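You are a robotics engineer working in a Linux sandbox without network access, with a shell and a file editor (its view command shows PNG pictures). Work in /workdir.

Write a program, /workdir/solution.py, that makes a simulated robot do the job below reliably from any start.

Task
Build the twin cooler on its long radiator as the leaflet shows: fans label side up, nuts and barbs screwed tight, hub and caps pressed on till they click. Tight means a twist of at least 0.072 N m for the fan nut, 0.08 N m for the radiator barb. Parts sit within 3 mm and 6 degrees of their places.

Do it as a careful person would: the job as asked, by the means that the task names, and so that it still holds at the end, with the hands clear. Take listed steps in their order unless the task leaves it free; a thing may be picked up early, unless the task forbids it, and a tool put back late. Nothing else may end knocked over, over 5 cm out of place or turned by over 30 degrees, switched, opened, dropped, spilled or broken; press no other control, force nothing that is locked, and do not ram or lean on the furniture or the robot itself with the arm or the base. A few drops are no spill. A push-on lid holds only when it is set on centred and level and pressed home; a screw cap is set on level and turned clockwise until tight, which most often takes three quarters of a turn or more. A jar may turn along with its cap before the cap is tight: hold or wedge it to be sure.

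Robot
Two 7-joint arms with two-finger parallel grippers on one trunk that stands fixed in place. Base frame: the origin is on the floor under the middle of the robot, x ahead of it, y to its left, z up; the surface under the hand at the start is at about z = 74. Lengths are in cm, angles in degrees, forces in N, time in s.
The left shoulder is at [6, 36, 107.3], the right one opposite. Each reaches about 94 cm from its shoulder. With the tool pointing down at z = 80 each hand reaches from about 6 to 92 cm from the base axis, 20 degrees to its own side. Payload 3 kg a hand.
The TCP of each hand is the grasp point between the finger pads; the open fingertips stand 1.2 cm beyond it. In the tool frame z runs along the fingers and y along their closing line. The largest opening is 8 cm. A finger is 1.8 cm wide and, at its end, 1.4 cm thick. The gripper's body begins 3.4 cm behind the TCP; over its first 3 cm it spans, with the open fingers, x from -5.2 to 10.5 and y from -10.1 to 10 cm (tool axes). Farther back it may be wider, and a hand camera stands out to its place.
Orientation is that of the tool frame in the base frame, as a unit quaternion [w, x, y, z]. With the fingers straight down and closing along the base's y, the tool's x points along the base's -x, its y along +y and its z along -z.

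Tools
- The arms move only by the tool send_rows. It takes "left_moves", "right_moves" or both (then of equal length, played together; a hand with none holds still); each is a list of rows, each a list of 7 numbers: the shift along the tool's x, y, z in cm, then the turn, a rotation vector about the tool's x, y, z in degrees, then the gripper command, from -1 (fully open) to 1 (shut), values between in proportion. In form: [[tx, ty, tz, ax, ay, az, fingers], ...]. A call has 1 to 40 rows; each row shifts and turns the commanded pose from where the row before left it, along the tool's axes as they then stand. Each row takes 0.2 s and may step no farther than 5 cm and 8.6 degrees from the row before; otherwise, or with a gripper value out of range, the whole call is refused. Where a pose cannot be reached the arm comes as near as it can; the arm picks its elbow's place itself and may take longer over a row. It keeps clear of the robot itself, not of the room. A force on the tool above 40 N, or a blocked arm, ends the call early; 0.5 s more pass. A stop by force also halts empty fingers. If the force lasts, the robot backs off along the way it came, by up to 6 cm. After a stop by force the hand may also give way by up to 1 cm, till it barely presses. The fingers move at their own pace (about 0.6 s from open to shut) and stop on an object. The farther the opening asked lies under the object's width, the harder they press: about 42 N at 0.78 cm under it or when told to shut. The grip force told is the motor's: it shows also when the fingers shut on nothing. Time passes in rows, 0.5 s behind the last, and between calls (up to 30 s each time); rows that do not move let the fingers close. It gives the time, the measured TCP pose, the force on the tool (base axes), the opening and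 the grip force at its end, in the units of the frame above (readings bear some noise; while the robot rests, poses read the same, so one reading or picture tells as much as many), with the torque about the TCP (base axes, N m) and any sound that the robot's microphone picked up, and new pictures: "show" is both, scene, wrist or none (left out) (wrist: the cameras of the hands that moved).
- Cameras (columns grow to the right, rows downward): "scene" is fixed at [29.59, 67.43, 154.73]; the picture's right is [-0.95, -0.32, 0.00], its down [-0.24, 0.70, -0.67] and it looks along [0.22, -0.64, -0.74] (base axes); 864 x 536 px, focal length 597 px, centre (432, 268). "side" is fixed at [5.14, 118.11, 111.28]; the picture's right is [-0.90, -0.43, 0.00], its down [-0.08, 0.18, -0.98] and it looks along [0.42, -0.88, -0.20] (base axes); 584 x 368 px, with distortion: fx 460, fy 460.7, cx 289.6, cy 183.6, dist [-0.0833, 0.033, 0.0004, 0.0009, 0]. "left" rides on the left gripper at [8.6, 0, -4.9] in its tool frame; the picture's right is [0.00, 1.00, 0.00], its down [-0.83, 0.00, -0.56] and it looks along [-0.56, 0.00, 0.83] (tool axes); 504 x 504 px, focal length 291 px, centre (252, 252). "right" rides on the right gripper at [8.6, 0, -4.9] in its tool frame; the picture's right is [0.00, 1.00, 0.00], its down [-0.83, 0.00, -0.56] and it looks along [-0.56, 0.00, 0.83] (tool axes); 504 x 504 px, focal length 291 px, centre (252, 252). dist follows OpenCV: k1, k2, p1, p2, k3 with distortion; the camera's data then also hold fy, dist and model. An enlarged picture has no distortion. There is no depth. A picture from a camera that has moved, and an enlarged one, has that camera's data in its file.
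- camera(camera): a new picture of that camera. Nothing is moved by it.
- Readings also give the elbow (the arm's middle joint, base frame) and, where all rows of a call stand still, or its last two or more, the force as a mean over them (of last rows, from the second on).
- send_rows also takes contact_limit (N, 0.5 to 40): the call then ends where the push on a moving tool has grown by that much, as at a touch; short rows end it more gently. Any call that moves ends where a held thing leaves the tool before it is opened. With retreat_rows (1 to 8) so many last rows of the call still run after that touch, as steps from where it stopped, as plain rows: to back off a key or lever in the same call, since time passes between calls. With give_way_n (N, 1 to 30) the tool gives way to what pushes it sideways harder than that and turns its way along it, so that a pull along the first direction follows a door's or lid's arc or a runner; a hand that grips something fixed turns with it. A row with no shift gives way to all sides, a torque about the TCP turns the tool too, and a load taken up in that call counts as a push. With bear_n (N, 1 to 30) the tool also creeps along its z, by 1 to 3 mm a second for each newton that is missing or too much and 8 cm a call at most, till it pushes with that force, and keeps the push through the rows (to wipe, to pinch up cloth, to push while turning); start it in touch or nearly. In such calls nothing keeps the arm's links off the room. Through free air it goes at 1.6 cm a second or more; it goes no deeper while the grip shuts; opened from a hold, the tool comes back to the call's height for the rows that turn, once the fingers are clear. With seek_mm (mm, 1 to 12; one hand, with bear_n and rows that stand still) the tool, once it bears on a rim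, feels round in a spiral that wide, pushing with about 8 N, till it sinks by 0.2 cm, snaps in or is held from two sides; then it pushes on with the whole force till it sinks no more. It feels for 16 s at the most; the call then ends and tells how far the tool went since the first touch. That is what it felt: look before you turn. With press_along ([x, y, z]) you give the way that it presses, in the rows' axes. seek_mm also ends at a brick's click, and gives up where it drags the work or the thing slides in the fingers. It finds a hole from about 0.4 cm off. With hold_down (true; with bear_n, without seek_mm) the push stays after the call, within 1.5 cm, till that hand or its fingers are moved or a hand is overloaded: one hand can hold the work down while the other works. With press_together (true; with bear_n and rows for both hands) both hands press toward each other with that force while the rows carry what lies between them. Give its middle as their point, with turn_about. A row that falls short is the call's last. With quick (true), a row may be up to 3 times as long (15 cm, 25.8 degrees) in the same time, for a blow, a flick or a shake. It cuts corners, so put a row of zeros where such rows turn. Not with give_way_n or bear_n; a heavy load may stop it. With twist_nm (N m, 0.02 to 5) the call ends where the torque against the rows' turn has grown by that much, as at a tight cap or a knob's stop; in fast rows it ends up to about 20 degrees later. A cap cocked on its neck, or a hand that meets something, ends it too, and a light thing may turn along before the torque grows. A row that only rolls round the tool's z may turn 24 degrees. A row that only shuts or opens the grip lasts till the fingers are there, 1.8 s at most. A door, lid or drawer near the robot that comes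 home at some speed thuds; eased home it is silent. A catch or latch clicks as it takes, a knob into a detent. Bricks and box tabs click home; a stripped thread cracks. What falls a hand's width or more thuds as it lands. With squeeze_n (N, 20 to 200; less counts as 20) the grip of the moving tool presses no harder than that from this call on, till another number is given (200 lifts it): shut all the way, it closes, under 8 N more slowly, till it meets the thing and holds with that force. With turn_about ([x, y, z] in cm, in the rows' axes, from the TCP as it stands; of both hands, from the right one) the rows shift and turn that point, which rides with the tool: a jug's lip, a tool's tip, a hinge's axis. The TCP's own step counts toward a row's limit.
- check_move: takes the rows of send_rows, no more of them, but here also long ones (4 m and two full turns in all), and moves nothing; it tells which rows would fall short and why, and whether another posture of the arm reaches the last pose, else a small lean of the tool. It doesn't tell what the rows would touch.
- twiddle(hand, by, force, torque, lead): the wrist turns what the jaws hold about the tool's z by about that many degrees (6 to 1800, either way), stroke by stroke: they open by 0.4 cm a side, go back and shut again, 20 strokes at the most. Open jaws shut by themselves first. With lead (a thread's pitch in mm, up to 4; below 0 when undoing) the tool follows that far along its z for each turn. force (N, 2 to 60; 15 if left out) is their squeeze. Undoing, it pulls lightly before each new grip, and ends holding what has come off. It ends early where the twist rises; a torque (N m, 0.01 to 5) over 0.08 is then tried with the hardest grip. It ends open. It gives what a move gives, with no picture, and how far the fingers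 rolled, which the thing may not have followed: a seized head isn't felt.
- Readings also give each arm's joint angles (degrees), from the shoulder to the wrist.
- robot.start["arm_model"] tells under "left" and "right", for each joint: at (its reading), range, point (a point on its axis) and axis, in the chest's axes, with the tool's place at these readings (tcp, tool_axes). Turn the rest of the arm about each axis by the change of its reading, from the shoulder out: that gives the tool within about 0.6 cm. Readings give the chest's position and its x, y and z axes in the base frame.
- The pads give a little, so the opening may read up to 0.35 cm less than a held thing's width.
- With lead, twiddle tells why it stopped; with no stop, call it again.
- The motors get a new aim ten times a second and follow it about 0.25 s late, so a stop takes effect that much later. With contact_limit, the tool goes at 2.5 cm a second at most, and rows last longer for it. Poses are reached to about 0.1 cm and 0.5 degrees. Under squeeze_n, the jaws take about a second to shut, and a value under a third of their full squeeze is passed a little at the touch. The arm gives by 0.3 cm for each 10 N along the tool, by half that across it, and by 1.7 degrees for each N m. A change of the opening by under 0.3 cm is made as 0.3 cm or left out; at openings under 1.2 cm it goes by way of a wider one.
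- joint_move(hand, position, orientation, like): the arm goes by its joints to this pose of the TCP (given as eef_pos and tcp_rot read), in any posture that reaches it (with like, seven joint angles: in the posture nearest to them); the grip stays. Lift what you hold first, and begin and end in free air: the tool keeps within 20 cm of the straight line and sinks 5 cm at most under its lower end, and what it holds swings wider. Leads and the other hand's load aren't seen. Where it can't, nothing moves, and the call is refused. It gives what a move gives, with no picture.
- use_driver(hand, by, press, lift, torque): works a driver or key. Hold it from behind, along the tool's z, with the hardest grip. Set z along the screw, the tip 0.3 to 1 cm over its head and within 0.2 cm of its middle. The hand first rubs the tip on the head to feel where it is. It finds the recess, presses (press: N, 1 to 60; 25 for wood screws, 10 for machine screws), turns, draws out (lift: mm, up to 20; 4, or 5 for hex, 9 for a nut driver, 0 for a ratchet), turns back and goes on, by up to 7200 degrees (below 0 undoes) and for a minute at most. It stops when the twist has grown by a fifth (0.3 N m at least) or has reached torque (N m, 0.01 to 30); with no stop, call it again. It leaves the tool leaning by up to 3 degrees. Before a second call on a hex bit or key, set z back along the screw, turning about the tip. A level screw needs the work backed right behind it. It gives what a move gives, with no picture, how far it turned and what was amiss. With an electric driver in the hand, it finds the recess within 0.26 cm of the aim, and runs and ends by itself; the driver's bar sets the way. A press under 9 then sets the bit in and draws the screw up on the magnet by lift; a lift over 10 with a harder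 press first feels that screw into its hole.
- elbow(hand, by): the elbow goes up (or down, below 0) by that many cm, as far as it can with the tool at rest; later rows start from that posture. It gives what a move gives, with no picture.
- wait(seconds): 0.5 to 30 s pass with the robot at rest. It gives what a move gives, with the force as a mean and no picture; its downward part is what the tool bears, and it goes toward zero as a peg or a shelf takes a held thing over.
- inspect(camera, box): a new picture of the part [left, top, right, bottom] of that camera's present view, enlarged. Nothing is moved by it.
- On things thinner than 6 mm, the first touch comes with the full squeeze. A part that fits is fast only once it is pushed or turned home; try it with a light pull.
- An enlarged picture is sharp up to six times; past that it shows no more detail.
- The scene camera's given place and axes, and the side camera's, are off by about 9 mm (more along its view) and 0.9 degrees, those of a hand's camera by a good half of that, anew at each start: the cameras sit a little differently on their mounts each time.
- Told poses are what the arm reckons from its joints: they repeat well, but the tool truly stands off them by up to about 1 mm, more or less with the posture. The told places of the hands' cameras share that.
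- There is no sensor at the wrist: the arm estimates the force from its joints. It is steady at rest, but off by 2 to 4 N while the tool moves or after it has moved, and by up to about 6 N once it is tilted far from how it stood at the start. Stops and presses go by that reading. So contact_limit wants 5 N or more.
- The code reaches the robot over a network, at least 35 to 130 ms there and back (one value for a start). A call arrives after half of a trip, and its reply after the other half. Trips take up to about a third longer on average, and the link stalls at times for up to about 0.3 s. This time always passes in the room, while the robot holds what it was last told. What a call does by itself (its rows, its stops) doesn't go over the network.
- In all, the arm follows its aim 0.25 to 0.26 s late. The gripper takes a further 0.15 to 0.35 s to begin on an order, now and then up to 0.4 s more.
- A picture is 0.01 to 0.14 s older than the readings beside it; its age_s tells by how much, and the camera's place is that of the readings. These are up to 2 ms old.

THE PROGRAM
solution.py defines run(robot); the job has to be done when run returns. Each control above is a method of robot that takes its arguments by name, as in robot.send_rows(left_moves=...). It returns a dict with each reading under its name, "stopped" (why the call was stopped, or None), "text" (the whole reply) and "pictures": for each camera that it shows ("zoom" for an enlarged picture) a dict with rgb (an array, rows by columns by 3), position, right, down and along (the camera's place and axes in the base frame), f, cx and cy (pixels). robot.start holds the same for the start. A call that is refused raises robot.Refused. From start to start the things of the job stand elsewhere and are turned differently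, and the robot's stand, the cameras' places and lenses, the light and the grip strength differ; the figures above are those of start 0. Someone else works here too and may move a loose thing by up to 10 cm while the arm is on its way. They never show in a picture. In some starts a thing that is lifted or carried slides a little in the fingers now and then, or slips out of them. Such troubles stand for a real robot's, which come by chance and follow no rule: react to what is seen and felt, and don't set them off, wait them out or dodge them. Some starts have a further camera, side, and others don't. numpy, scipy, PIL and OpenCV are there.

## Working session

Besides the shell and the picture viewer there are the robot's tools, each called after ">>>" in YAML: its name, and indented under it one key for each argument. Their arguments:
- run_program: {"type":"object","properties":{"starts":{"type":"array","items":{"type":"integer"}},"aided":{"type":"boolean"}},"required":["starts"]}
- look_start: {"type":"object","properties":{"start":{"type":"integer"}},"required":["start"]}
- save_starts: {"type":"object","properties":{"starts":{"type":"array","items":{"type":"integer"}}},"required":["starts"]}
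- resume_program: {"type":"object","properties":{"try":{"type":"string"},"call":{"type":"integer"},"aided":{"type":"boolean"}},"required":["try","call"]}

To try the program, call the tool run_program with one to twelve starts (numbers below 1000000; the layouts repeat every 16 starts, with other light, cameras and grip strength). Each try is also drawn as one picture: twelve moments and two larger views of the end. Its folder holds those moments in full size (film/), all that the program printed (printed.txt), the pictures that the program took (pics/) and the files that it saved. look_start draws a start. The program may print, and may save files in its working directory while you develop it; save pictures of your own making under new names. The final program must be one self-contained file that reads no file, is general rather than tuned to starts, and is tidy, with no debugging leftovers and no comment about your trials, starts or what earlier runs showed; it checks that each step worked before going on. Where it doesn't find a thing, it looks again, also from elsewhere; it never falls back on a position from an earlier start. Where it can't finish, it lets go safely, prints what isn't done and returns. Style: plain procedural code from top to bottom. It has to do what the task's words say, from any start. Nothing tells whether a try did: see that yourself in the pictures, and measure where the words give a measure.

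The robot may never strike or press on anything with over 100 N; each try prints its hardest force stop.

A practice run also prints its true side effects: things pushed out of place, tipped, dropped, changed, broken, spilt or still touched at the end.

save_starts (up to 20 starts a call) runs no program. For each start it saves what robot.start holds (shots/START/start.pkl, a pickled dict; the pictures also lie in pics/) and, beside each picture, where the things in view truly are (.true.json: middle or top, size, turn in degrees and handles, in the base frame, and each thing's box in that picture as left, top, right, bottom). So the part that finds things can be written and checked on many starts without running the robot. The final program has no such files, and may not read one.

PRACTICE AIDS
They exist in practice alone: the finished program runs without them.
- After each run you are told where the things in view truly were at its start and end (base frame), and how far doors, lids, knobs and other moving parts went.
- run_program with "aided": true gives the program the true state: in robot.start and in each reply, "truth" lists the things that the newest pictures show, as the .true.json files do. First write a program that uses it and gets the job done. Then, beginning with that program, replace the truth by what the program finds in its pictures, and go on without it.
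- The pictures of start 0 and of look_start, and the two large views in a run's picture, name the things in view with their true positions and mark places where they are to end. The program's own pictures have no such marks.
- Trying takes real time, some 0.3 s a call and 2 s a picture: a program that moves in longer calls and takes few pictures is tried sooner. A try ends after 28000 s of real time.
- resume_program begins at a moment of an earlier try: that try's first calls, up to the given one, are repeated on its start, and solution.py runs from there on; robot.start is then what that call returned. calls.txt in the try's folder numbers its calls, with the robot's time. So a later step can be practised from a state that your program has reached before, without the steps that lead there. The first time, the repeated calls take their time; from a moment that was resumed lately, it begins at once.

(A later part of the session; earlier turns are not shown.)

```bash
cd /workdir; cat src/e_room.py
```

```text
# ---------------------------------------------------------------- reach and clearance

CELL = 0.2
CRUISE = TABLE + 9.2
FOLDED = np.array([25, -10, 0, 138, 0, 52, 0])
PARKING = {"left": (27, 48, 112, 30, 0, 0), "right": (29, -37, 112, 0, 0, 0)}
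GRID_ORIGIN, GRID_SIZE = np.array([-20.0, -110.0]), (750, 1000)


FINGER_POINTS = np.vstack([skin(piece, 0.3) for piece in finger_pieces(0.2)])
BODY_POINTS = np.vstack([skin(piece, 1.0) for piece in (
    solid(np.vstack([corners((-2.0, 2.0), (-10.2, 10.2), (-3.4,)), corners((-2.9, 2.9), (-10.3, 10.3), (-6, -11))])),
    block((-5.2, -2.5), (-4, 4), (-8.2, -4.4)),
    solid([(x, y, z) for x, z in ((9.4, -4.8), (10.7, -6.8), (7.3, -6.2), (8.6, -8.5), (2, -11), (2, -8)) for y in (-2.3, 2.3)]),
    block((-3.5, 3.5), (-9, 9), (-16, -11)),
    barrel([(4.5, -10.7), (5.0, -16), (5.5, -26)], count=16))])
BALL = unit(corners(*[(-1, -0.4, 0.4, 1)] * 3))


def arm_chain(hand, angles):
    """For rows of joint angles: the joints' points and axes, and the tool's poses."""
    model = job.arms[hand].model
    turn, shift, points, axes = Rotation.identity(len(angles)), np.zeros((len(angles), 3)), [], []
    for point, axis, change in zip(model.point, model.axis, np.radians(angles - model.at).T):
        points.append(turn.apply(point) + shift)
        axes.append(turn.apply(unit(axis)))
        joint = Rotation.from_rotvec(axes[-1] * change[:, None])
        turn, shift = joint * turn, joint.apply(shift - points[-1]) + points[-1]
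    tools = np.tile(np.eye(4), (len(angles), 1, 1))
    tools[:, :3, :3], tools[:, :3, 3] = turn.as_matrix() @ model.tool_axes.T, turn.apply(model.tcp) + shift + job.chest
    return np.stack(points, 1) + job.chest, np.stack(axes, 1), tools


def shoulder(hand):
    return job.arms[hand].model.point[0] + job.chest


def middle_yaw(hand, point):
    """The yaw at which the last joint is in the middle of its range."""
    return bearing((np.asarray(point)[..., :2] - shoulder(hand)[:2]).T) + (-45 if hand == "left" else 45)


def unwound(hand, stance):
    stance = np.array(stance, float)
    middle = middle_yaw(hand, stance)
    stance[..., 3] = middle + wrap(stance[..., 3] - middle)
    return stance


def elbow_limit():
    """The least y at which an elbow keeps off the wall."""
    return -39.0 if job.corner is None else job.corner[1, 3] + 14.2


def postures(hand, stances):
    """How awkward some stances are (infinite if out of reach), and their joint angles.

    The elbow is straight up, or swung in as far as the wall needs."""
    model, side = job.arms[hand].model, -1 if hand == "left" else 1
    goals, swing = tool_pose(stances), middle_yaw(hand, stances) - 45 * side
    angles, cramped = np.tile([0.0, 10, 0, 110, 0, 60, 0], (len(stances), 1)), np.zeros(len(stances), bool)
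    angles[:, 0], angles[:, 6] = side * swing, side * (swing - stances[:, 3])
    low, high = (model.range + [7, -7]).T
    low[[2, 3, 5]], high[2:4] = (-70, 36, 12), (70, 171)
    for step in range(20):
        points, axes, tools = arm_chain(hand, angles)
        intrusion = elbow_limit() - points[:, 3, 1]
        cramped = intrusion > 0 if step == 10 else cramped
        if step > 10 and not cramped.any():
            break
        turns = Rotation.from_matrix(goals[:, :3, :3] @ tools[:, :3, :3].transpose(0, 2, 1)).as_rotvec()
        miss = np.column_stack([(goals - tools)[:, :3, 3] / 30, turns, np.where(cramped, intrusion / 10, -np.radians(angles[:, 2]))])
        swivel = np.where(cramped[:, None], np.cross(axes, points[:, 3, None] - points)[..., 1] * (np.arange(7) < 3) / 10, np.eye(7)[2])
        rates = np.dstack([np.cross(axes, tools[:, None, :3, 3] - points) / 30, axes, swivel])
        change = np.linalg.solve(rates @ rates.transpose(0, 2, 1) + 0.003 * np.eye(7), rates @ miss[..., None])[..., 0]
        angles = np.clip(angles + np.clip(np.degrees(change), -30, 30), low, high)
    costs = np.maximum(0, 1 - np.minimum(angles - low, high - angles) / 25)[:, [1, 3, 4, 5, 6]].sum(1)
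    costs += np.abs(angles[:, [2, 4]]).sum(1) / 120
    return np.where(length(miss * [1, 1, 1, 1, 1, 1, 0.1]) < 0.004, costs, np.inf), angles


def place_of(part):
    return job.radiator @ part.seat if part.seat is not None else part.frame


def cells(points):
    index = np.round((points[..., :2] - GRID_ORIGIN) / CELL).astype(int)
    return np.clip(index[..., 0], 0, GRID_SIZE[0] - 1), np.clip(index[..., 1], 0, GRID_SIZE[1] - 1)


def pile(heights, piece, frame):
    """Raises a height map to the top of a convex piece."""
    points = carry(frame, piece.points)
    rows, columns = cells(points)
    mask = np.zeros((np.ptp(rows) + 1, np.ptp(columns) + 1), np.uint8)
    cv2.fillConvexPoly(mask, cv2.convexHull(np.column_stack([columns - columns.min(), rows - rows.min()]).astype(np.int32)), 1)
    index = np.argwhere(mask) + [rows.min(), columns.min()]
    planes = piece.planes @ inverse(frame)
    planes = planes[planes[:, 2] > 0.2]
    tops = -((index * CELL + GRID_ORIGIN) @ planes[:, :2].T + planes[:, 3]) / planes[:, 2]
    heights[tuple(index.T)] = np.maximum(heights[tuple(index.T)], tops.min(1, initial=points[:, 2].max()))


def widened(heights, by):
    size = 2 * round(by / CELL) + 1
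    return cv2.dilate(heights, cv2.getStructuringElement(cv2.MORPH_ELLIPSE, (size, size)))


def ground(*but):
    """The heights of all that is known to stand on the table, as they are and with two margins round them."""
    heights = np.full(GRID_SIZE, TABLE, np.float32)
    things = [(part.kind.bulk, place_of(part)) for part in job.parts if not any(part is other for other in but)]
    for pieces, frame in [(RADIATOR.bulk, job.radiator)] + things + job.fixtures:
        for piece in pieces if frame is not None else ():
            pile(heights, piece, frame)
    return Record(bare=heights, near=widened(heights, 0.2), wide=widened(heights, 0.8))


def grounded(points):
    """The points, moved up or down onto the table or the broad thing that lies there."""
    things = [(RADIATOR.bulk[:5], job.radiator)] + [(pieces[:1], frame) for pieces, frame in job.fixtures[2:]]
    things += [(part.kind.bulk, place_of(part)) for part in job.parts if part.kind.period == 90]
    feet, far = np.reshape(points, (-1, 3)) * [1, 1, 0] + TABLE * UP, 5000
    hits = [first_hits(piece, carry(inverse(frame), feet.mean(0) + far * UP), carry(inverse(frame), feet))
            for pieces, frame in things if frame is not None for piece in pieces]
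    return (feet + np.outer(1 - np.minimum(np.min(hits, 0), 1), far * UP)).reshape(np.shape(points))


def headroom(heights, frames, points):
    """For each pose, the least height of its points over a height map."""
    points = points @ frames[:, :3, :3].transpose(0, 2, 1) + frames[:, None, :3, 3]
    return (points[..., 2] - heights[cells(points)]).min(1)


def spread_fingers(width):
    """The fingers' points at an opening, or at each of some openings."""
    return FINGER_POINTS + np.sign(FINGER_POINTS) * [0, 1, 0] * (np.asarray(width)[..., None, None] / 2 - 0.1)


def hand_clear(frames, width, floor, gap, load=None):
    """Which of some tool poses keep the hand off all things.

    gap: the least height of the fingers, and of the load (points in the tool frame), over what is under them."""
    widths, chosen = np.broadcast_to(width, len(frames)), np.arange(len(frames))
    tests = [lambda some: headroom(floor.wide, frames[some], BODY_POINTS[::16]) > 0.35,
             lambda some: headroom(floor.near, frames[some], spread_fingers(widths[some])) > gap,
             lambda some: headroom(floor.wide, frames[some], BODY_POINTS) > 0.35]
    if load is not None:
        tests.append(lambda some: headroom(floor.wide, frames[some], load) > gap)
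    for test in tests:
        chosen = np.concatenate([some[test(some)] for some in np.array_split(chosen, len(chosen) // 100 + 1)])
    return np.isin(np.arange(len(frames)), chosen)


def forearm_clear(hand, angles, floor):
    """Which of some postures keep the forearm, which bulges to its left at the wrist, off all things."""
    points, axes, _ = arm_chain(hand, angles)
    line = points[:, 4, None] + np.array([0, 0.25, 0.5, 1])[:, None] * (points[:, 3] - points[:, 4])[:, None]
    bulge = line[:, :2] + 6 * np.sign(job.arms[hand].model.axis[5, 1]) * axes[:, 5, None]
    rim = (np.hstack([line, bulge])[:, :, None] + 7 * BALL).reshape(len(angles), -1, 3)
    return (rim[..., 2] > floor.wide[cells(rim)]).all(1)


def strain(hand, stances, width, floor, gap=0.02):
    """How awkward each stance is; infinite where it is out of reach, by the other arm, or the arm would touch something."""
    stances = np.asarray(stances, float).reshape(-1, 6)
    frames, costs = tool_pose(stances), np.full(len(stances), np.inf)
    ends = frames[:, None, :3, 3] - np.array([0, 18])[:, None] * frames[:, None, :3, 2]
    across = length((ends - shoulder(other_hand(hand)))[..., :2]).min(1)
    chosen = np.flatnonzero((length(stances[:, :3] - shoulder(hand)) < 100) & (across > 38))
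    chosen = chosen[hand_clear(frames[chosen], np.broadcast_to(width, len(stances))[chosen], floor, gap)]
    if len(chosen):
        awkward, angles = postures(hand, stances[chosen])
        costs[chosen] = np.where(forearm_clear(hand, angles, floor), awkward + np.maximum(0, 48 - across[chosen]) / 8, np.inf)
    return costs


def load_of(hand):
    part = job.arms[hand].held
    return None if part is None else carry(part.grip, part.kind.skin)


def outer_points(hand):
    """Points on the hand and its load, in the tool frame."""
    return np.vstack([BODY_POINTS, *spread_fingers([0.2, 8])] + ([] if job.arms[hand].held is None else [load_of(hand)]))


def cruising(hand, stance, height=CRUISE):
    """The stance, raised till the hand and its load are above a height."""
    return raised(stance, max(0, height - stance[2] - (outer_points(hand) @ tool_pose(stance)[2, :3]).min()))


def routes(hand, goal):
    """Ways to get over a goal, the plainest first: a stance straight above the hand, one over the goal, and postures.

    The roundabout ones draw the arm in, turn the wrist there, and reach out again."""
    start, ends = job.arms[hand].stance, []
    for height in (0.3, 2, 4, 7, 11, 17, 24, 29):
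        up, over = cruising(hand, start, CRUISE + height), unwound(hand, cruising(hand, goal, CRUISE + height))
        costs, (first, middle, last) = postures(hand, unwound(hand, [up, raised((up + over) / 2, 2), over]))
        if up[2] < start[2] + 0.01 or not np.isfinite(costs[0]):
            up, first = (ends[-1][0], ends[-1][2]) if ends else (start, joints_now(hand))
        if np.isfinite(costs[2]):
            ends.append((up, over, first, last))
            if height < 10:
                yield up, over, [first, last]
                yield from [(up, over, [first, middle, last])] if np.isfinite(costs[1]) else []
    for share in (0, 0.3, 0.6, 1):
        for up, over, first, last in ends:
            for turn in (0, -20, 20) if share else (0,):
                pulls = [share * (FOLDED + [turn, 0, 0, 0, 0, 0, end[6]] - end) for end in (first, last)]
                yield up, over, [first, first + pulls[0], last + pulls[1], last] if share else [first, last]


def swings_clear(hand, angles, width, floor):
    """Whether the arm, going evenly from posture to posture, keeps high over the table and off all things."""
    way = np.vstack([np.linspace(first, last, int(np.abs(last - first).max() / 2) + 2) for first, last in zip(angles, angles[1:])])
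    points, _, tools = arm_chain(hand, way)
    lowest = (tools[:, 2, :3] @ outer_points(hand).T).min(1) + tools[:, 2, 3]
    return lowest.min() > CRUISE - 0.2 and points[:, 3, 1].min() > min(elbow_limit() - 1, points[0, 3, 1] - 0.2) \
        and hand_clear(tools, width, floor, 0.6, load_of(hand)).all() and forearm_clear(hand, way, floor).all()


def swing(hand, angles, stance=None):
    """Moves the arm by its joints to a posture, which may be that of a stance. Tells whether the robot took the call."""
    arm = job.arms[hand]
    if stance is None:
        stance = stance_of(arm_chain(hand, angles[None])[2][0], wound_yaw(hand, angles))
    x, y, z, w = Rotation.from_matrix(tool_pose(stance)[:3, :3]).as_quat().tolist()
    try:
        reply = call("joint_move", hand=hand, position=stance[:3].tolist(), orientation=[w, x, y, z], like=angles.tolist())
    except job.robot.Refused as refusal:
        trace("REFUSED", hand, stance, angles, str(refusal)[:200])
        return False
    arm.stance, arm.command = stance, tool_pose(stance)
    if np.abs(joints_now(hand) - angles).max() > 15:
        trace("posture off", joints_now(hand) - angles, angles)
    arrive(hand, reply)
    settle(hand, reply)
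    return True


def travel(hand, goal, width=None):
    """Takes the hand through free air to a stance, once the other one is out of the way."""
    if not job.arms[other_hand(hand)].parked:
        park(other_hand(hand))
    job.arms[hand].parked = False
    go_round(hand, goal, width)


def go_round(hand, goal, width):
    """Rises straight up, swings over the goal, high enough for wherever the radiator may be, and sinks straight down."""
    arm, floor, goal = job.arms[hand], ground(), unwound(hand, goal)
    for up, over, angles in routes(hand, goal):
        if swings_clear(hand, angles, max(opening(hand), width or 0), floor):
            if up[2] > arm.stance[2] + 0.01:
                glide(hand, up, width=width)
            if all(swing(hand, posture) for posture in angles[1:-1]) and swing(hand, angles[-1], over):
                break
            raise Setback(f"the {hand} arm would not swing")
    else:
        raise Setback(f"there is no free way for the {hand} hand")
    low = cruising(hand, goal)[2] > goal[2] + 0.01
    if arm.stance[2] > goal[2] + 0.01 or (width is not None and arm.fingers != 1 - width / 4):
        glide(hand, goal, width=width, **({"contact_limit": 12} if low else {}))


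def glide(hand, *stances, **options):
    """A move through what should be free air."""
    settle(hand, move(hand, *stances, **options))


def settle(hand, reply):
    """Checks a move through free air. What it missed its aim by is allowed for in the next one."""
    arm = job.arms[hand]
    check_hold(hand)
    if not reply["arrived"]:
        job.stale = job.stale or bool(reply["stopped"])
        raise Setback(f"the {hand} hand was stopped on its way")
    miss = inverse(arm.command) @ tool_now(hand)
    arm.command = arm.command @ pose(0.4 * miss[:3, 3], 0.4 * turn_of(miss))


def check_hold(hand):
    arm = job.arms[hand]
    if arm.held is not None and opening(hand) < max(0.06, arm.held_width - 0.55):
        part, arm.held = arm.held, None
        part.last_seen = middle_of(part.kind, tool_now(hand) @ part.grip)
        raise Setback(f"the {part.kind.name} slipped out")


def park(hand):
    go_round(hand, np.array(PARKING[hand], float), None)
    job.arms[hand].parked = True
```

```bash
cd /workdir; cat src/f_survey.py
```

```text
# ---------------------------------------------------------------- the survey from high up

PLAN, PLAN_SIZE = flat(15, -85, TABLE), (450, 750)
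STATIONS = {"left": ((46, 24, 34), (76, 24, 18), (58, -2, 28)), "right": ((44, -40, 34), (76, -40, 18), (58, -20, 28))}
QUARTERS = ([0, 0, 270, 270], [234, 0, 504, 270], [0, 170, 270, 440], [234, 170, 504, 440])


def onto(view, image, frame, size, cell=CELL):
    """An image of a view as it lies on the x-y plane of a frame; rows run along y and columns along x."""
    lens = np.array([[view.f, 0, view.centre[0]], [0, view.f, view.centre[1]], [0, 0, 1]])
    mapping = lens @ (inverse(camera_of(view)) @ frame)[:3, [0, 1, 3]] * [cell, cell, 1]
    return cv2.warpPerspective(image, mapping, size, flags=cv2.INTER_LINEAR | cv2.WARP_INVERSE_MAP)


def blot(view, pieces, frame):
    """Marks where some pieces hide the table in a view."""
    free = vars(view).setdefault("free", np.ones(view.rgb.shape[:2], np.float32))
    for piece in pieces:
        pixels, depths = project(view, carry(frame, piece.points))
        if (depths > 1).sum() > 3:
            rim = cv2.convexHull(np.clip(pixels[depths > 1], -20000, 20000).astype(np.int32))
            cv2.fillConvexPoly(free, rim, 0)
            cv2.polylines(free, [rim], True, 0, 5)


def cue(view, name):
    """How much each pixel of a survey picture has of some look, from 0 to 1."""
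    colour = cv2.GaussianBlur(view.rgb.astype(np.float32), (0, 0), 1.0) + 4
    span = int(view.f / 42 * (16 if name in ("black", "blue") else 4.5))
    paper = cv2.blur(cv2.morphologyEx(colour, cv2.MORPH_CLOSE, np.ones((span, span))), (span // 2, span // 2))
    red, green, blue = cv2.split(colour / np.maximum(paper, 0.6 * np.percentile(colour[::4, ::4], 80, axis=(0, 1))).astype(np.float32))
    light, dark = (red + green + blue) / 3, 1 - np.maximum(red, blue)
    value = {"black": 5 * (dark - 0.45), "dark": 3 * (dark - 0.3), "grey": 4 * (0.92 - light),
             "red": 3 * (1 - 1.6 * green / red), "blue": 4 * (1 - 1.4 * red / blue),
             "yellow": 7 * (green - blue - 0.24), "wood": 8 * (red - blue - 0.12),
             "glitter": 12 * np.abs(light - cv2.GaussianBlur(light, (0, 0), 3)) - 0.2}
    return np.clip(value[name], 0, 1)


def mosaic(views, name, points):
    """How much of some look the views show, on average, at a grid of points."""
    total, weight = 0, 1e-3
    for view in views:
        pixels = project(view, points)[0] + 1
        total += sample(np.pad(cue(view, name) * view.free, 1), pixels)
        weight += sample(np.pad(view.free, 1), pixels)
    return total / weight


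def plan_points():
    columns, rows = np.meshgrid(*map(np.arange, PLAN_SIZE))
    return carry(PLAN, np.dstack([columns, rows, 0 * rows]) * CELL)


def on_table(points, margin):
    return (carry(inverse(job.corner), points)[..., :2] > margin).all(-1)


def peaks(response, points, apart, count, least):
    """The highest spots of a map over a grid of points, as (value, point) pairs."""
    found = []
    response = response * on_table(points, 0.3)
    while len(found) < count and response.max() > least:
        found.append((float(response.max()), points[np.unravel_index(response.argmax(), response.shape)]))
        response[length((points - found[-1][1])[..., :2]) < apart] = 0
    return found


def ring_filter(image, bands):
    """The weighted sum of an image's means over some rings (inner radius, outer radius, weight) round each cell."""
    half = int(bands[-1][1] / CELL) + 1
    radii = np.hypot(*np.mgrid[-half:half + 1, -half:half + 1]) * CELL
    rings = [(radii >= inner) & (radii <= outer) for inner, outer, _ in bands]
    return cv2.filter2D(image, -1, sum(ring * band[2] / ring.sum() for ring, band in zip(rings, bands)))


def best_views(views, points, count=3):
    """The views that show most of some points, the steepest first."""
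    def merit(view):
        seen = sample(np.pad(view.free, 1), project(view, points)[0][None] + 1).mean()
        return seen + 0.3 * unit(camera_of(view)[:3, 3] - points.mean(0))[2] if seen > 0.15 else 0
    return [view for view in sorted(views, key=merit, reverse=True)[:count] if merit(view)]


def fit_from_afar(views, form, guesses, reach, tries=3, count=3):
    """The score and pose of a shape that lies near one of some level poses."""
    views = best_views(views, carry(guesses[0], form.points[::max(1, len(form.points) // 200)]), count)
    if not views:
        return 0.0, guesses[0]
    found = search(views[0], form, guesses, reach, fingers_in(views[0]), 0.08 + length(np.ptp(form.points, axis=0)) / 200)
    return best_of(refine(views, form, frame, [0.5, 0.5, 0.03, 0.05, 0.05, 3], 0.4, fingers_in)[::-1] for _, frame in found[:tries])


def find_corner(views):
    """The pose of the table's front right corner."""
    slopes = []
    for view in views:
        plan, free = (onto(view, image, PLAN, PLAN_SIZE) for image in (toned(view, "light")[0], view.free))
        inside = cv2.erode(free, np.ones((7, 7))) > 0.99
        slopes.append([firmness(step) * inside for step in np.gradient(np.log(cv2.GaussianBlur(plan, (0, 0), 1) + 10))] + [inside])
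    sideways, ahead, seen = np.sum(slopes, 0, dtype=np.float32)
    x, y = job.radiator[:2, 3]
    fits = []
    for yaw in np.arange(-6, 6.1, 0.5):
        turn = flat(x, y, TABLE, yaw)

        def along(slope, points):
            return sample(slope / (seen + 1e-3), carry(inverse(PLAN) @ turn, points)[..., :2] / CELL).mean(1)
        fronts, rights = np.arange(-48, -12, 0.1), np.arange(-70, -32, 0.1)
        front = along(ahead, corners(fronts, range(-35, 45), (0,)).reshape(len(fronts), -1, 3))
        right = along(sideways, corners(range(-20, 30), rights, (0,)).reshape(-1, len(rights), 3).swapaxes(0, 1))
        fits.append((front.max() + 0.5 * right.max(), turn @ flat(fronts[front.argmax()], rights[right.argmax()], 0)))
    trace("corner", best_of(fits)[0], six(best_of(fits)[1]))
    return best_of(fits)[1]


def first_sight_of_radiator(views):
    """The score and pose of the bare radiator, the largest black thing on the table."""
    black = (mosaic(views, "black", plan_points() + 2.2 * UP) > 0.5).astype(np.uint8)
    black = cv2.morphologyEx(cv2.morphologyEx(black, cv2.MORPH_CLOSE, np.ones((7, 7))), cv2.MORPH_OPEN, np.ones((15, 15)))
    fits = []
    for contour in cv2.findContours(black, cv2.RETR_EXTERNAL, cv2.CHAIN_APPROX_SIMPLE)[0]:
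        middle, sides, angle = cv2.minAreaRect(contour)
        if 8 < min(sides) * CELL < 18 and 22 < max(sides) * CELL < 40:
            rough = flat(*carry(PLAN, np.array([*middle, 0]) * CELL), angle + 90 * (sides[0] < sides[1]))
            near = best_views(views, carry(rough, RADIATOR.form.points), 8)
            for guess in [rough @ flat(0, 0, 0, flip) @ flat(x, 0, 0) for flip in (0, 180) for x in (-2, -1, 0, 1)]:
                frame, score = refine(near, RADIATOR.form, guess, [1, 1, 0.03, 0.05, 0.05, 3], 1.2, fingers_in)
                fits.append((score + agreement(near, FITTINGS, frame, fingers_in), frame))
    trace("radiator fits", np.array([fit[0] for fit in fits]))
    return best_of(fits)


def find_leaflet(views):
    """The pose of the leaflet: the leaning plane behind the radiator on which the views' print agrees."""
    prints = []
    for view in views:
        light = np.log(cv2.GaussianBlur(toned(view, "light")[0], (0, 0), 1.2) + 10)
        prints.append(np.tanh(25 * np.gradient(light, axis=1)) * cv2.erode(view.free, np.ones((11, 11))))
    fits = []
    for yaw in range(-27, 28, 3):
        for back in np.arange(4, 34, 0.6):
            foot = flat(*job.radiator[:3, 3], yaw) @ flat(back, 0, 0)
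            layers = np.array([onto(view, image, foot @ SLOPE @ pose((3, -45, 0)), (50, 180), 0.5)
                               for view, image in zip(views, prints)])
            match = np.convolve((layers.sum(0) ** 2 - (layers ** 2).sum(0)).sum(1), np.ones(79), "same")
            fits.append((match.max(), foot @ flat(0, match.argmax() * 0.5 - 45, 0)))
    foot = best_of(fits)[1]
    fits = [refine(views, LEAFLET, foot @ flat(0, aside, 0), [0.5, 0.5, 0.05, 0.1, 0.1, 1.5], 0.8, fingers_in)[::-1]
            for aside in np.arange(-6, 6.1, 1.0)]
    trace("leaflet", best_of(fits)[0], six(foot), six(best_of(fits)[1]))
    return best_of(fits)[1]


def find_strips(views):
    """The wooden strips, as (shape, pose) pairs."""
    wood = mosaic(views, "wood", plan_points() + 0.4 * UP) * on_table(plan_points(), 0.5).astype(np.float32)
    response = cv2.blur(wood, (135, 15)) - 0.8 * cv2.blur(wood, (135, 45))
    strips = []
    for _, point in peaks(response, plan_points(), 30, 2, 0.1):
        guesses = [flat(*point, bearing(job.corner[:3, 0]) + yaw) for yaw in range(-4, 5)]
        form = STRIPS[int(point[1] < job.radiator[1, 3])]
        score, frame = fit_from_afar(views, form, guesses, 3, 2, 6)
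        trace("strip", score, six(frame))
        strips.append((form, levelled(frame)))
    return strips


def likely_spots(views, kind, points, vacant, count):
    """Where on a grid of points the views have the look of a kind of part, as (strength, point) pairs."""
    name, height, bands = SIGNS[kind.name]
    response = ring_filter(mosaic(views, name, points + height * UP) * vacant, bands)
    return peaks(response, points, 1.6 * kind.radius + 0.4, count, 0.12)


def doubt(kind, point):
    """Less than one where a part of a kind was looked for in vain."""
    return 0.5 ** sum(other is kind and length((point - spot)[:2]) < 1.0 for other, spot in job.misses)


def new_part(kind, frame=None):
    """frame: its pose while it is loose and its place known. seat: its pose on the radiator. grip: in the tool frame.

    sure: whether it was measured from near by. astray: whether it may lie on top of something.
    last_seen: where it went missing, and searches: how often it was looked for there.
    rests: the stances from which it was set down."""
    return Record(kind=kind, frame=frame, seat=None, grip=None, sure=False, astray=False, last_seen=None, searches=0, rests=[])


def find_parts(views, kind, count):
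    """Up to count loose parts of a kind that lie on the table or on a strip."""
    points, found = plan_points(), []
    vacant = on_table(points, 0.6) & (ground().bare[cells(points)] < TABLE + 0.5)
    for strength, point in likely_spots(views, kind, points, vacant, count + 3):
        score, frame = fit_from_afar(views, kind.form, resting(kind, point), 0.6 + kind.radius / 5)
        trace("  cand", kind.name, point[:2], strength, score, lean(frame))
        if score > 0.6 * kind.least and score * strength > 0.25 * kind.least:
            found.append((score * strength * doubt(kind, point), frame))
    found.sort(key=lambda fit: -fit[0])
    return [new_part(kind, set_level(kind, frame)[0]) for _, frame in found[:count]]


def take_stock(views):
    """Replaces the parts that lie on the table by those that the views show."""
    job.parts = [part for part in job.parts if part.seat is not None or (part.astray and part.frame is not None)]
    known = [(RADIATOR.bulk, job.radiator)] + [(part.kind.bulk, place_of(part)) for part in job.parts]
    known += [([piece for piece in pieces if piece.sign is None], frame) for pieces, frame in job.fixtures]
    for kind in (FAN, SHROUD, GUARD, HUB, CAP, NUT, BARB):
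        for view in views:
            for pieces, frame in known:
                blot(view, pieces, frame)
        missing = kind.count - sum(part.kind is kind for part in job.parts)
        found = find_parts(views, kind, missing) if missing else []
        job.parts += found
        known = [(kind.bulk, part.frame) for part in found]


def size_up_room(views, ahead):
    """Finds the radiator and all that is fixed: the table's corner, the wall beside it, the leaflet and the strips."""
    score, frame = first_sight_of_radiator(views)
    if score < 0.45:
        raise Setback("the radiator was not found")
    job.radiator = frame
    leaflet = find_leaflet(ahead)
    for view in views:
        blot(view, LEAFLET.solids, leaflet)
    job.corner = find_corner(views)
    job.fixtures = [([WALL], job.corner), (LEAFLET.solids, leaflet)] + [(form.solids, frame) for form, frame in find_strips(views)]


def sweep(first=False):
    """Pictures of the whole table from high up, and the first time some that look ahead."""
    views, ahead = [], []
    for hand in sorted(HANDS, key=lambda hand: job.arms[hand].parked):
        arm = job.arms[hand]
        for x, y, tilt in STATIONS[hand]:
            travel(hand, aimed(hand, np.array([x, y, TABLE]), 42, 0, tilt), 8)
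            views += [view_from(hand, call("inspect", camera=hand, box=box)["pictures"]["zoom"]) for box in QUARTERS]
            arm.calibrated = arm.calibrated or calibrate(hand)
        for y in (y + 10, y - 8) if first else ():
            travel(hand, np.array([40, y, 113, 0, -6, 0.0]), 8)
            ahead.append(look(hand))
    for view in views + ahead:
        blot(view, finger_pieces(view.opening), view.tool)
    keep_log(views, ahead)
    return views, ahead


def survey():
    """Looks over the whole table and notes where everything is."""
    first = job.radiator is None
    views, ahead = sweep(first)
    if first:
        size_up_room(views, ahead)
    else:
        find_radiator()
    take_stock(views)
    job.stale = False
```

```bash
cd /workdir; cat src/g_look.py
```

```text
# ---------------------------------------------------------------- measuring from near by

def calibrate(hand):
    """Finds how the hand's camera sits, from the finger pads in its pictures."""
    views = []
    for width, spans in ((8, ((-5, -4), (4, 5))), (1.6, ((-1.6, 1.6),))):
        set_fingers(hand, width)
        views += [] if views else [look(hand)]
        views += [zoom(hand, carry(tool_now(hand), corners((-0.9, 0.9), ys, (-0.6, 1.2))), 1.0) for ys in spans]
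    for view in views:
        view.tool = np.eye(4)
    job.arms[hand].mount, at, fits = DRAWN_MOUNT, DRAWN_MOUNT[:3, 3], []
    starts = [pose(at * share) for share in np.arange(0.86, 1.15, 0.02)]
    for _, frame in search(views[0], pads_shape(views[0]), starts, 2.2, grain=0.05, level=False)[:5]:
        for some, reach in ((views[:1], 0.2), (views, 0.15)):
            frame, score = refine(some, pads_shape, frame, [0.5] * 3 + [0.4] * 3, reach, prior=pose(at))
        fits.append((score, frame))
    score, frame = best_of(fits)
    job.arms[hand].mount = pose(at) @ inverse(frame) @ DRAWN_MOUNT
    return score > 0.7


def best_of(fits):
    return max(fits, key=lambda fit: fit[0], default=(0.0, None))


def fingers_in(view):
    return [(finger_pieces(view.opening), view.tool)]


def things_in(view, but=None):
    """All that may hide something in a view."""
    screens = fingers_in(view) + ([] if but is RADIATOR else [(RADIATOR.form.solids[:5], job.radiator)])
    for part in job.parts:
        frame = view.tool @ part.grip if part is view.held else place_of(part)
        if part is not but and frame is not None and length(frame[:3, 3] - view.tool[:3, 3]) < 40:
            screens.append((part.kind.cover, frame))
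    return screens


def resting(kind, point):
    """The ways in which a part can rest with its middle over a point."""
    upright = [flat(*point, yaw) for yaw in np.arange(0, kind.period or 1, 3 if kind.period == 90 else 10)]
    if kind.period == 90:
        return upright
    over = [frame @ pose((0, 0, kind.height), (0, 180, 0)) for frame in upright]
    return upright + over + [flat(*point + UP * kind.radius, yaw) @ pose(turn=(0, 90, 0)) @ pose((0, 0, -kind.height / 2))
                             for yaw in range(0, 360, 10)]


def middle_of(kind, frame):
    return carry(frame, (0, 0, kind.height / 2))


def cheapest(stances, costs):
    return stances[np.argmin(costs)] if np.isfinite(costs).any() else None


def viewpoint(hand, point, distance, slant=0, earlier=()):
    """A stance from which the camera has a free view of a point, and its cost.

    slant: the wished angle between the line of sight and the vertical. earlier: views to differ from."""
    floor, middle = ground(), middle_yaw(hand, point)
    ways = np.array([(distance * far, middle + yaw, tilt) for far in (1, 1.3, 1.7) for yaw in range(-150, 151, 30)
                     for tilt in (48, 34, 20, 5, -10, -22)])
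    stances = np.array([aimed(hand, point, *way) for way in ways])
    eyes = (tool_pose(stances) @ job.arms[hand].mount)[:, :3, 3]
    sight = point + np.linspace(2.5, ways[:, 0], 30)[..., None] * unit(eyes - point)
    costs = strain(hand, stances, 8, floor, 1.5) + 3 * (sight[..., 2] < floor.bare[cells(sight)]).any(0)
    costs += 2 * (ways[:, 0] / distance - 1) + np.abs(34 - ways[:, 2] - slant) / 25
    costs += np.abs(ways[:, 1] - job.arms[hand].stance[3]) / 300
    for view in earlier:
        costs += 4 * np.maximum(0, 1 - length(unit(eyes - point) - unit(camera_of(view)[:3, 3] - point)) / 0.5)
    return cheapest(stances, costs), costs.min()


def zoom_on(hand, part, margin=1.5):
    return zoom(hand, carry(place_of(part), part.kind.hull), margin)


def set_level(kind, frame):
    """The pose that a part takes as it settles on what is under it, with the turn and the drop that this takes."""
    axis, middle = frame[:3, 2], middle_of(kind, frame)
    goal = UP * np.sign(axis[2]) if abs(axis[2]) > 0.8 else unit(axis * [1, 1, 0])
    level = pose(middle, Rotation.align_vectors(goal, axis)[0].as_rotvec(degrees=True)) @ pose(-middle) @ frame
    if kind is HUB and abs(axis[2]) <= 0.8:
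        level = level @ flat(0, 0, 0, np.degrees(np.arctan(level[2, 1] / level[2, 0])))
    drop = carry(level, kind.hull)[:, 2].min() - (TABLE if kind.period == 90 else grounded(middle)[2])
    return pose(-UP * drop) @ level, length(turn_of(level @ inverse(frame))), drop


def fit_loose(views, part, frame, reach=0.15):
    """The score and pose of a loose part, taken as level unless it fits clearly better otherwise.

    A pose at which most of the part would be hidden scores less."""
    kind, screens = part.kind, lambda view: things_in(view, part)
    frame, score = refine(views, kind.form, frame, [0.3, 0.3, 0.3, 8, 8, 8], reach, screens)
    level, turn, drop = set_level(kind, frame)
    fits = [(0.8 * score, frame)]
    if turn < (4 if kind.period == 90 else 12) and abs(drop) < 0.3:
        fits.append(refine(views, kind.form, level, [0.3, 0.3, 0.02, 0.05, 0.05, 3], 0.12, screens)[::-1])
    score, frame = best_of(fits)
    shown, whole = (sum(len(outline(view, kind.form, frame, cover(view), 10).points) for view in views) for cover in (screens, fingers_in))
    return score * min(1, 1.3 * shown / max(whole, 1)), frame


def bore_seen(views, frame):
    """Above 0 where the views show a cap's dark bore at its base and none at its top, below 0 if the other way round."""
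    total = 0.0
    for view in views:
        for height, sign in ((0, 1), (CAP.height, -1)):
            if sign * frame[:3, 2] @ unit(frame[:3, 3] - camera_of(view)[:3, 3]) > 0.3:
                inner, outer = (sample(view.rgb[..., 0] + np.float32(1), project(view, carry(frame, hoop(radius, height)))[0])
                                for radius in (0.11, 0.35))
                total += sign * np.clip(0.8 - np.percentile(inner, 25) / np.median(outer), -0.2, 0.2)
    return total


def either_end(views, part, frame):
    """The score and pose of a small loose part that is near a pose, perhaps the other way round."""
    kind = part.kind
    over = frame @ pose((0, 0, kind.height), (0, 180, 0))
    shifts = (-0.8, -0.4, 0, 0.4, 0.8) if kind is BARB else (-0.4, 0, 0.4)
    same = best_of(fit_loose(views, part, guess) for guess in (frame, set_level(kind, frame)[0]))
    other = best_of(fit_loose(views, part, guess) for guess in [set_level(kind, over)[0]] + [over @ pose(UP * shift) for shift in shifts])
    trace("ends", same[0], other[0], *[bore_seen(views, fit[1]) for fit in (same, other) if kind is CAP])
    return max(same, other, key=lambda fit: fit[0] + (0.5 * bore_seen(views, fit[1]) if kind is CAP else 0))


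def by_chance(views, part, frame):
    """The score that a part's shape gets on the clutter round a pose."""
    middle = middle_of(part.kind, frame)
    beside = [pose(middle + 0.35 * heading(60 * way), UP * 15 * (-1) ** way) @ pose(-middle) @ frame for way in range(6)]
    return np.mean([agreement(views, part.kind.form, other, lambda view: things_in(view, part)) for other in beside])


def study(hand, part):
    """Measures a loose part from near by, a small or stray one also from the side. Returns the views."""
    kind, views = part.kind, []
    middle = middle_of(kind, part.frame)
    for distance, slant in [(21, 0), (21, 25)][:1 + part.astray] if kind.period == 90 else [(16, 10), (16, 52)]:
        stance, _ = viewpoint(hand, middle, distance, slant, views)
        if stance is None:
            raise Setback(f"the {kind.name} cannot be looked at")
        travel(hand, stance, 8)
        views.append(zoom_on(hand, part, 2.0))
    guesses = resting(kind, np.array([*middle[:2], TABLE]) if kind.period == 90 else grounded(middle)) + [part.frame]
    guesses = [frame for view in views for _, frame in search(view, kind.form, guesses, 1.8, things_in(view, part), 0.05)[:4]]
    score, frame = best_of(fit_loose(views, part, frame, 0.25) for frame in guesses + [part.frame])
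    if kind.period != 90:
        score, frame = either_end(views, part, frame)
    clutter = by_chance(views, part, frame)
    for view in views:
        trace("study", kind.name, score, clutter, frame[:3, 3], lean(frame), view=view, form=kind.form, frame=frame)
    if score < kind.least or (part.astray and kind.period != 90 and score < 1.7 * clutter):
        lose(part)
    part.frame, part.sure = frame, True
    return views


def lose(part):
    """Notes that a part is not where it was thought to be."""
    job.misses.append((part.kind, middle_of(part.kind, part.frame)))
    if not part.searches:
        part.last_seen = job.misses[-1][1]
    part.frame = None
    raise Setback(f"the {part.kind.name} is not where it was")


def views_over(point, distance, margin):
    """Takes an empty hand to three viewpoints over a point in turn, and yields the views so far at each."""
    free, views = [hand for hand in HANDS if job.arms[hand].held is None], []
    hand = min(free, key=lambda hand: viewpoint(hand, point, distance)[1] + job.arms[hand].parked)
    for slant in (0, 25, 15):
        stance, _ = viewpoint(hand, point, distance, slant, views)
        if stance is not None:
            travel(hand, stance, 8)
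            views.append(zoom(hand, [point], margin))
            blot(views[-1], finger_pieces(views[-1].opening), views[-1].tool)
            yield views


def edge_grain(view, blur):
    """Which way the edges run round each pixel: the cosine and sine of twice their normal's angle, times their firmness."""
    light = np.log(cv2.GaussianBlur(view.rgb.astype(np.float32).mean(2), (0, 0), view.f / 480) + 15)
    down, right = np.gradient(light * view.f / 290)
    size = np.hypot(down, right) + 1e-6
    layers = np.dstack([right ** 2 - down ** 2, 2 * right * down, size ** 2])
    layers = cv2.GaussianBlur(layers * (firmness(size / 2) * view.free / size ** 2)[..., None], (0, 0), blur * view.f / 34)
    return [np.pad(layers[..., layer] / (layers[..., 2] + 0.06), 1) for layer in (0, 1)]


def ring_scores(views, kind, guesses, blur):
    """How well the edges in some views run along a part's rings, at rows of x, y, z and its turns about x and y."""
    rings = {(length(mark.points[0, :2]), mark.points[0, 2]) for mark in kind.form.marks if np.ptp(length(mark.points[:, :2])) < 0.01}
    points = np.vstack([hoop(radius, z, count=int(3 * radius + 3)) for radius, z in rings])
    turns = Rotation.from_rotvec(np.pad(guesses[:, 3:], ((0, 0), (0, 1))), degrees=True).as_matrix().transpose(0, 2, 1)
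    scores = np.zeros(len(guesses))
    for view in views:
        cosine, sine = edge_grain(view, blur)
        for some in np.array_split(np.arange(len(guesses)), len(guesses) // 4000 + 1):
            here, onward = (project(view, spots @ turns[some] + guesses[some, None, :3])[0] + 1
                            for spots in (points, points + 0.02 * np.cross(points, UP)))
            u, v = unit(onward - here).transpose(2, 0, 1)
            scores[some] += (sample(cosine, here) * (v * v - u * u) - sample(sine, here) * 2 * u * v).mean(1)
    sunk = TABLE + 5.5 * np.sin(np.radians(length(guesses[:, 3:]))) - guesses[:, 2]
    return scores / len(views) - (length(guesses[:, 3:]) / 80) ** 4 - np.maximum(0, sunk - 0.5) / 5


def fallen_plates(views, part, point):
    """Scores and poses of a shroud, fan or guard that lies near a point, perhaps aslant or on top of something."""
    kind, dice, seeds, found = part.kind, np.random.default_rng(0), [], []
    guesses = dice.uniform((-13, -13, -1, -42, -42), (13, 13, 7.5, 42, 42), (80000, 5))
    guesses[::3, 3:] *= 0.3
    guesses[:, 2] = np.maximum(guesses[:, 2], 5.5 * np.sin(np.radians(length(guesses[:, 3:]))))
    guesses[:, :3] += [*point[:2], TABLE]
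    scores = ring_scores(views, kind, guesses, 0.7)
    for _ in range(20):
        seeds.append(guesses[scores.argmax()])
        scores[length((guesses - seeds[-1]) * [1, 1, 0.5, 0.05, 0.05]) < 2.5] = -np.inf
    for blur in (0.7, 0.6, 0.5, 0.4, 0.3, 0.25, 0.2):
        guesses = np.array(seeds)[:, None] + dice.normal(0, blur, (300, 5)) * dice.random((300, 1)) ** 0.3 * [1, 1, 1.5, 14, 14]
        scores = ring_scores(views, kind, guesses.reshape(-1, 5), blur).reshape(len(seeds), -1)
        seeds = guesses[np.arange(len(seeds)), scores.argmax(1)]
    tried = [place_of(other)[:3, 3] for other in job.parts if other.kind is kind and place_of(other) is not None]
    for score, seed in sorted(zip(scores.max(1), seeds), key=lambda pair: -pair[0]):
        if len(found) < 6 and all(length(seed[:3] - other) > 1 for other in tried):
            tried.append(seed[:3])
            turned = [pose(seed[:3], (*seed[3:], 0)) @ flat(0, 0, 0, yaw) for yaw in range(0, 90, 2)]
            rough = [frame for view in views for _, frame in search(view, kind.form, turned, 0.2, fingers_in(view), 0.1)[:1]]
            fit, frame = best_of(fit_loose(views, part, frame, 0.3) for frame in rough)
            found += [(2 * fit * score, frame)] if rough else []
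    return found


def fallen_pieces(views, part, point):
    """Scores and poses of a small part that lies near a point, on the table or on top of something."""
    span = np.arange(-13, 13, CELL)
    points = grounded(point + corners(span, span, (0,)).reshape(len(span), -1, 3))
    high = (points[..., 2] > TABLE + 0.45).astype(np.float32)
    for view in views:
        blot(view, LEAFLET.solids, job.fixtures[1][1])
    found = []
    for area in (1 - widened(high, 0.4), widened(high, 0.4)):
        for strength, spot in likely_spots(views, part.kind, points, area * on_table(points, 0.3), 7):
            rough = [frame for view in views
                     for _, frame in search(view, part.kind.form, resting(part.kind, spot), 1.2, fingers_in(view), 0.07)[:2]]
            score, frame = best_of(fit_loose(views, part, frame, 0.25) for frame in rough)
            if rough and length(carry(inverse(job.radiator), middle_of(part.kind, frame))[:2] - PORTS).min() > 0.8:
                found.append(((score - by_chance(views, part, frame)) * min(1.5, 0.8 + 1.5 * strength), frame))
    return found


def search_near(part, point):
    """Looks round a point for a part that was dropped or moved. Tells whether it was found."""
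    kind, point = part.kind, grounded(point)
    part.searches += 1
    others = [middle_of(kind, place_of(other)) for other in job.parts if other.kind is kind and place_of(other) is not None]
    *_, views = [], *views_over(point, *((34, 18) if kind.period == 90 else (28, 13)))
    found = (fallen_plates if kind.period == 90 else fallen_pieces)(views, part, point) if views else []
    found = [(score * doubt(kind, middle_of(kind, frame)), frame) for score, frame in found
             if all(length(middle_of(kind, frame) - other) > 0.8 for other in others)]
    score, frame = best_of(found)
    note_search(part, point, views, found)
    if score > 0.6 * kind.least:
        part.frame, part.sure, part.astray = frame, False, True
    return part.frame is not None


def agreement(views, form, frame, screens):
    return refine(views, form, frame, [0.02] * 3 + [0.1] * 3, 0.06, screens)[1]


def feel_grip(hand, play=0.03):
    """Measures how the held part sits in the fingers. play: how far it may have moved, other than by sliding down."""
    part = job.arms[hand].held
    kind, before = part.kind, tool_now(hand) @ part.grip
    views = [look(hand) if kind.period == 90 else zoom(hand, carry(before, kind.hull), 1.0)]
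    before, spread = views[0].tool @ part.grip, [play, play, 0.08] + [0.5 if kind.period == 90 else 1] * 3
    slides = [pose(way * far) for way in (-UP, views[0].tool[:3, 2])[:1 + (lean(views[0].tool) < 170)]
              for far in np.arange(0.15, 1.2, 0.15)]
    fits = [refine(views, kind.form, guess @ before, spread, 0.1, fingers_in)[::-1] for guess in [np.eye(4), *slides]]
    score, frame = best_of([(fits[0][0] + 0.03, fits[0][1]), *fits])
    if kind.period == 90:
        for point in carry(frame, [(*at, kind.face) for at in HOLES]):
            if (np.abs(project(views[0], point)[0] - views[0].centre) < views[0].centre + 10).all():
                views.append(zoom(hand, [point], 1.6))
        frame, score = refine(views, kind.form, frame, spread, 0.12, fingers_in)
    part.grip = inverse(views[0].tool) @ frame
    trace("grip", kind.name, score, six(inverse(views[0].tool) @ frame @ inverse(before) @ views[0].tool), lean(frame), view=views[0], form=kind.form, frame=frame)
    return score


def levelled(frame):
    return flat(*frame[:2, 3], TABLE, bearing(frame[:3, 0]))


def measure_radiator(hand, seat, zooms=4):
    """Refits the radiator from where the hand stands, best round a seat. Tells whether it was there."""
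    def screens(view):
        return things_in(view, RADIATOR)

    views = [look(hand)]
    frame, _ = refine(views, RADIATOR.form, levelled(job.radiator), [0.15, 0.15, 0.03, 0.05, 0.05, 0.5], 0.4, screens)
    seen = outline(views[0], FITTINGS, frame, screens(views[0]), 2).points
    for at in sorted(OUTER_STUDS + INNER_STUDS + PORTS + PINS, key=lambda at: length(at - seat[:2, 3])):
        near = length(carry(inverse(frame), seen)[:, :2] - at) < 1.1
        if near.sum() > 2 and len(views) <= zooms:
            views.append(zoom(hand, seen[near], 0.8))
    frame, _ = refine(views, TUBED_RADIATOR, frame, [0.2, 0.2, 0.03, 0.05, 0.05, 0.5], 0.2, screens, levelled(frame))
    score = agreement(views[1:], FITTINGS, frame, screens)
    trace("radiator", len(views), score, six(inverse(job.radiator) @ frame), frame[2, 3], view=views[min(1, len(views) - 1)], form=TUBED_RADIATOR, frame=frame, but=RADIATOR)
    if score > 0.25:
        job.radiator = frame
    return score > 0.25


def assembly():
    """The shape of the radiator with the fans that are on it."""
    fans = [part.seat for part in job.parts if part.kind is FAN and part.seat is not None]
    return shape(RADIATOR.form.solids + [solid(carry(seat, FAN.hull), paint=11) for seat in fans],
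                 [ring_mark(radius, seat[2, 3] + z, seat[:2, 3], sign) for seat in fans for radius, z, sign in FAN_RINGS[:3]])


def find_radiator():
    """Finds the radiator from above with an empty hand, wherever it has been moved."""
    form, fits = assembly(), []
    for views in views_over(carry(job.radiator, (0, 0, 3)), 36, 36):
        guesses = [levelled(job.radiator) @ flat(0, 0, 0, turn) for turn in range(-45, 46, 3)]
        for _, rough in [(0, levelled(job.radiator))] + search(views[-1], form, guesses, 12, fingers_in(views[-1]), 0.45)[:5]:
            guesses = [rough @ flat(0, 0, 0, turn) for turn in (-4, -2, 0, 2, 4)]
            for _, frame in search(views[-1], form, guesses, 2.5, fingers_in(views[-1]), 0.2)[:1]:
                fits.append(refine(views, form, frame, [0.5, 0.5, 0.03, 0.05, 0.05, 2], 0.5, fingers_in)[::-1])
        score, frame = best_of(fits)
        trace("refind", np.array([fit[0] for fit in fits]), six(inverse(job.radiator) @ frame), view=views[-1], form=form, frame=frame)
        if score > 0.4:
            job.radiator = frame
            return
    raise Setback("the radiator was not found")
```

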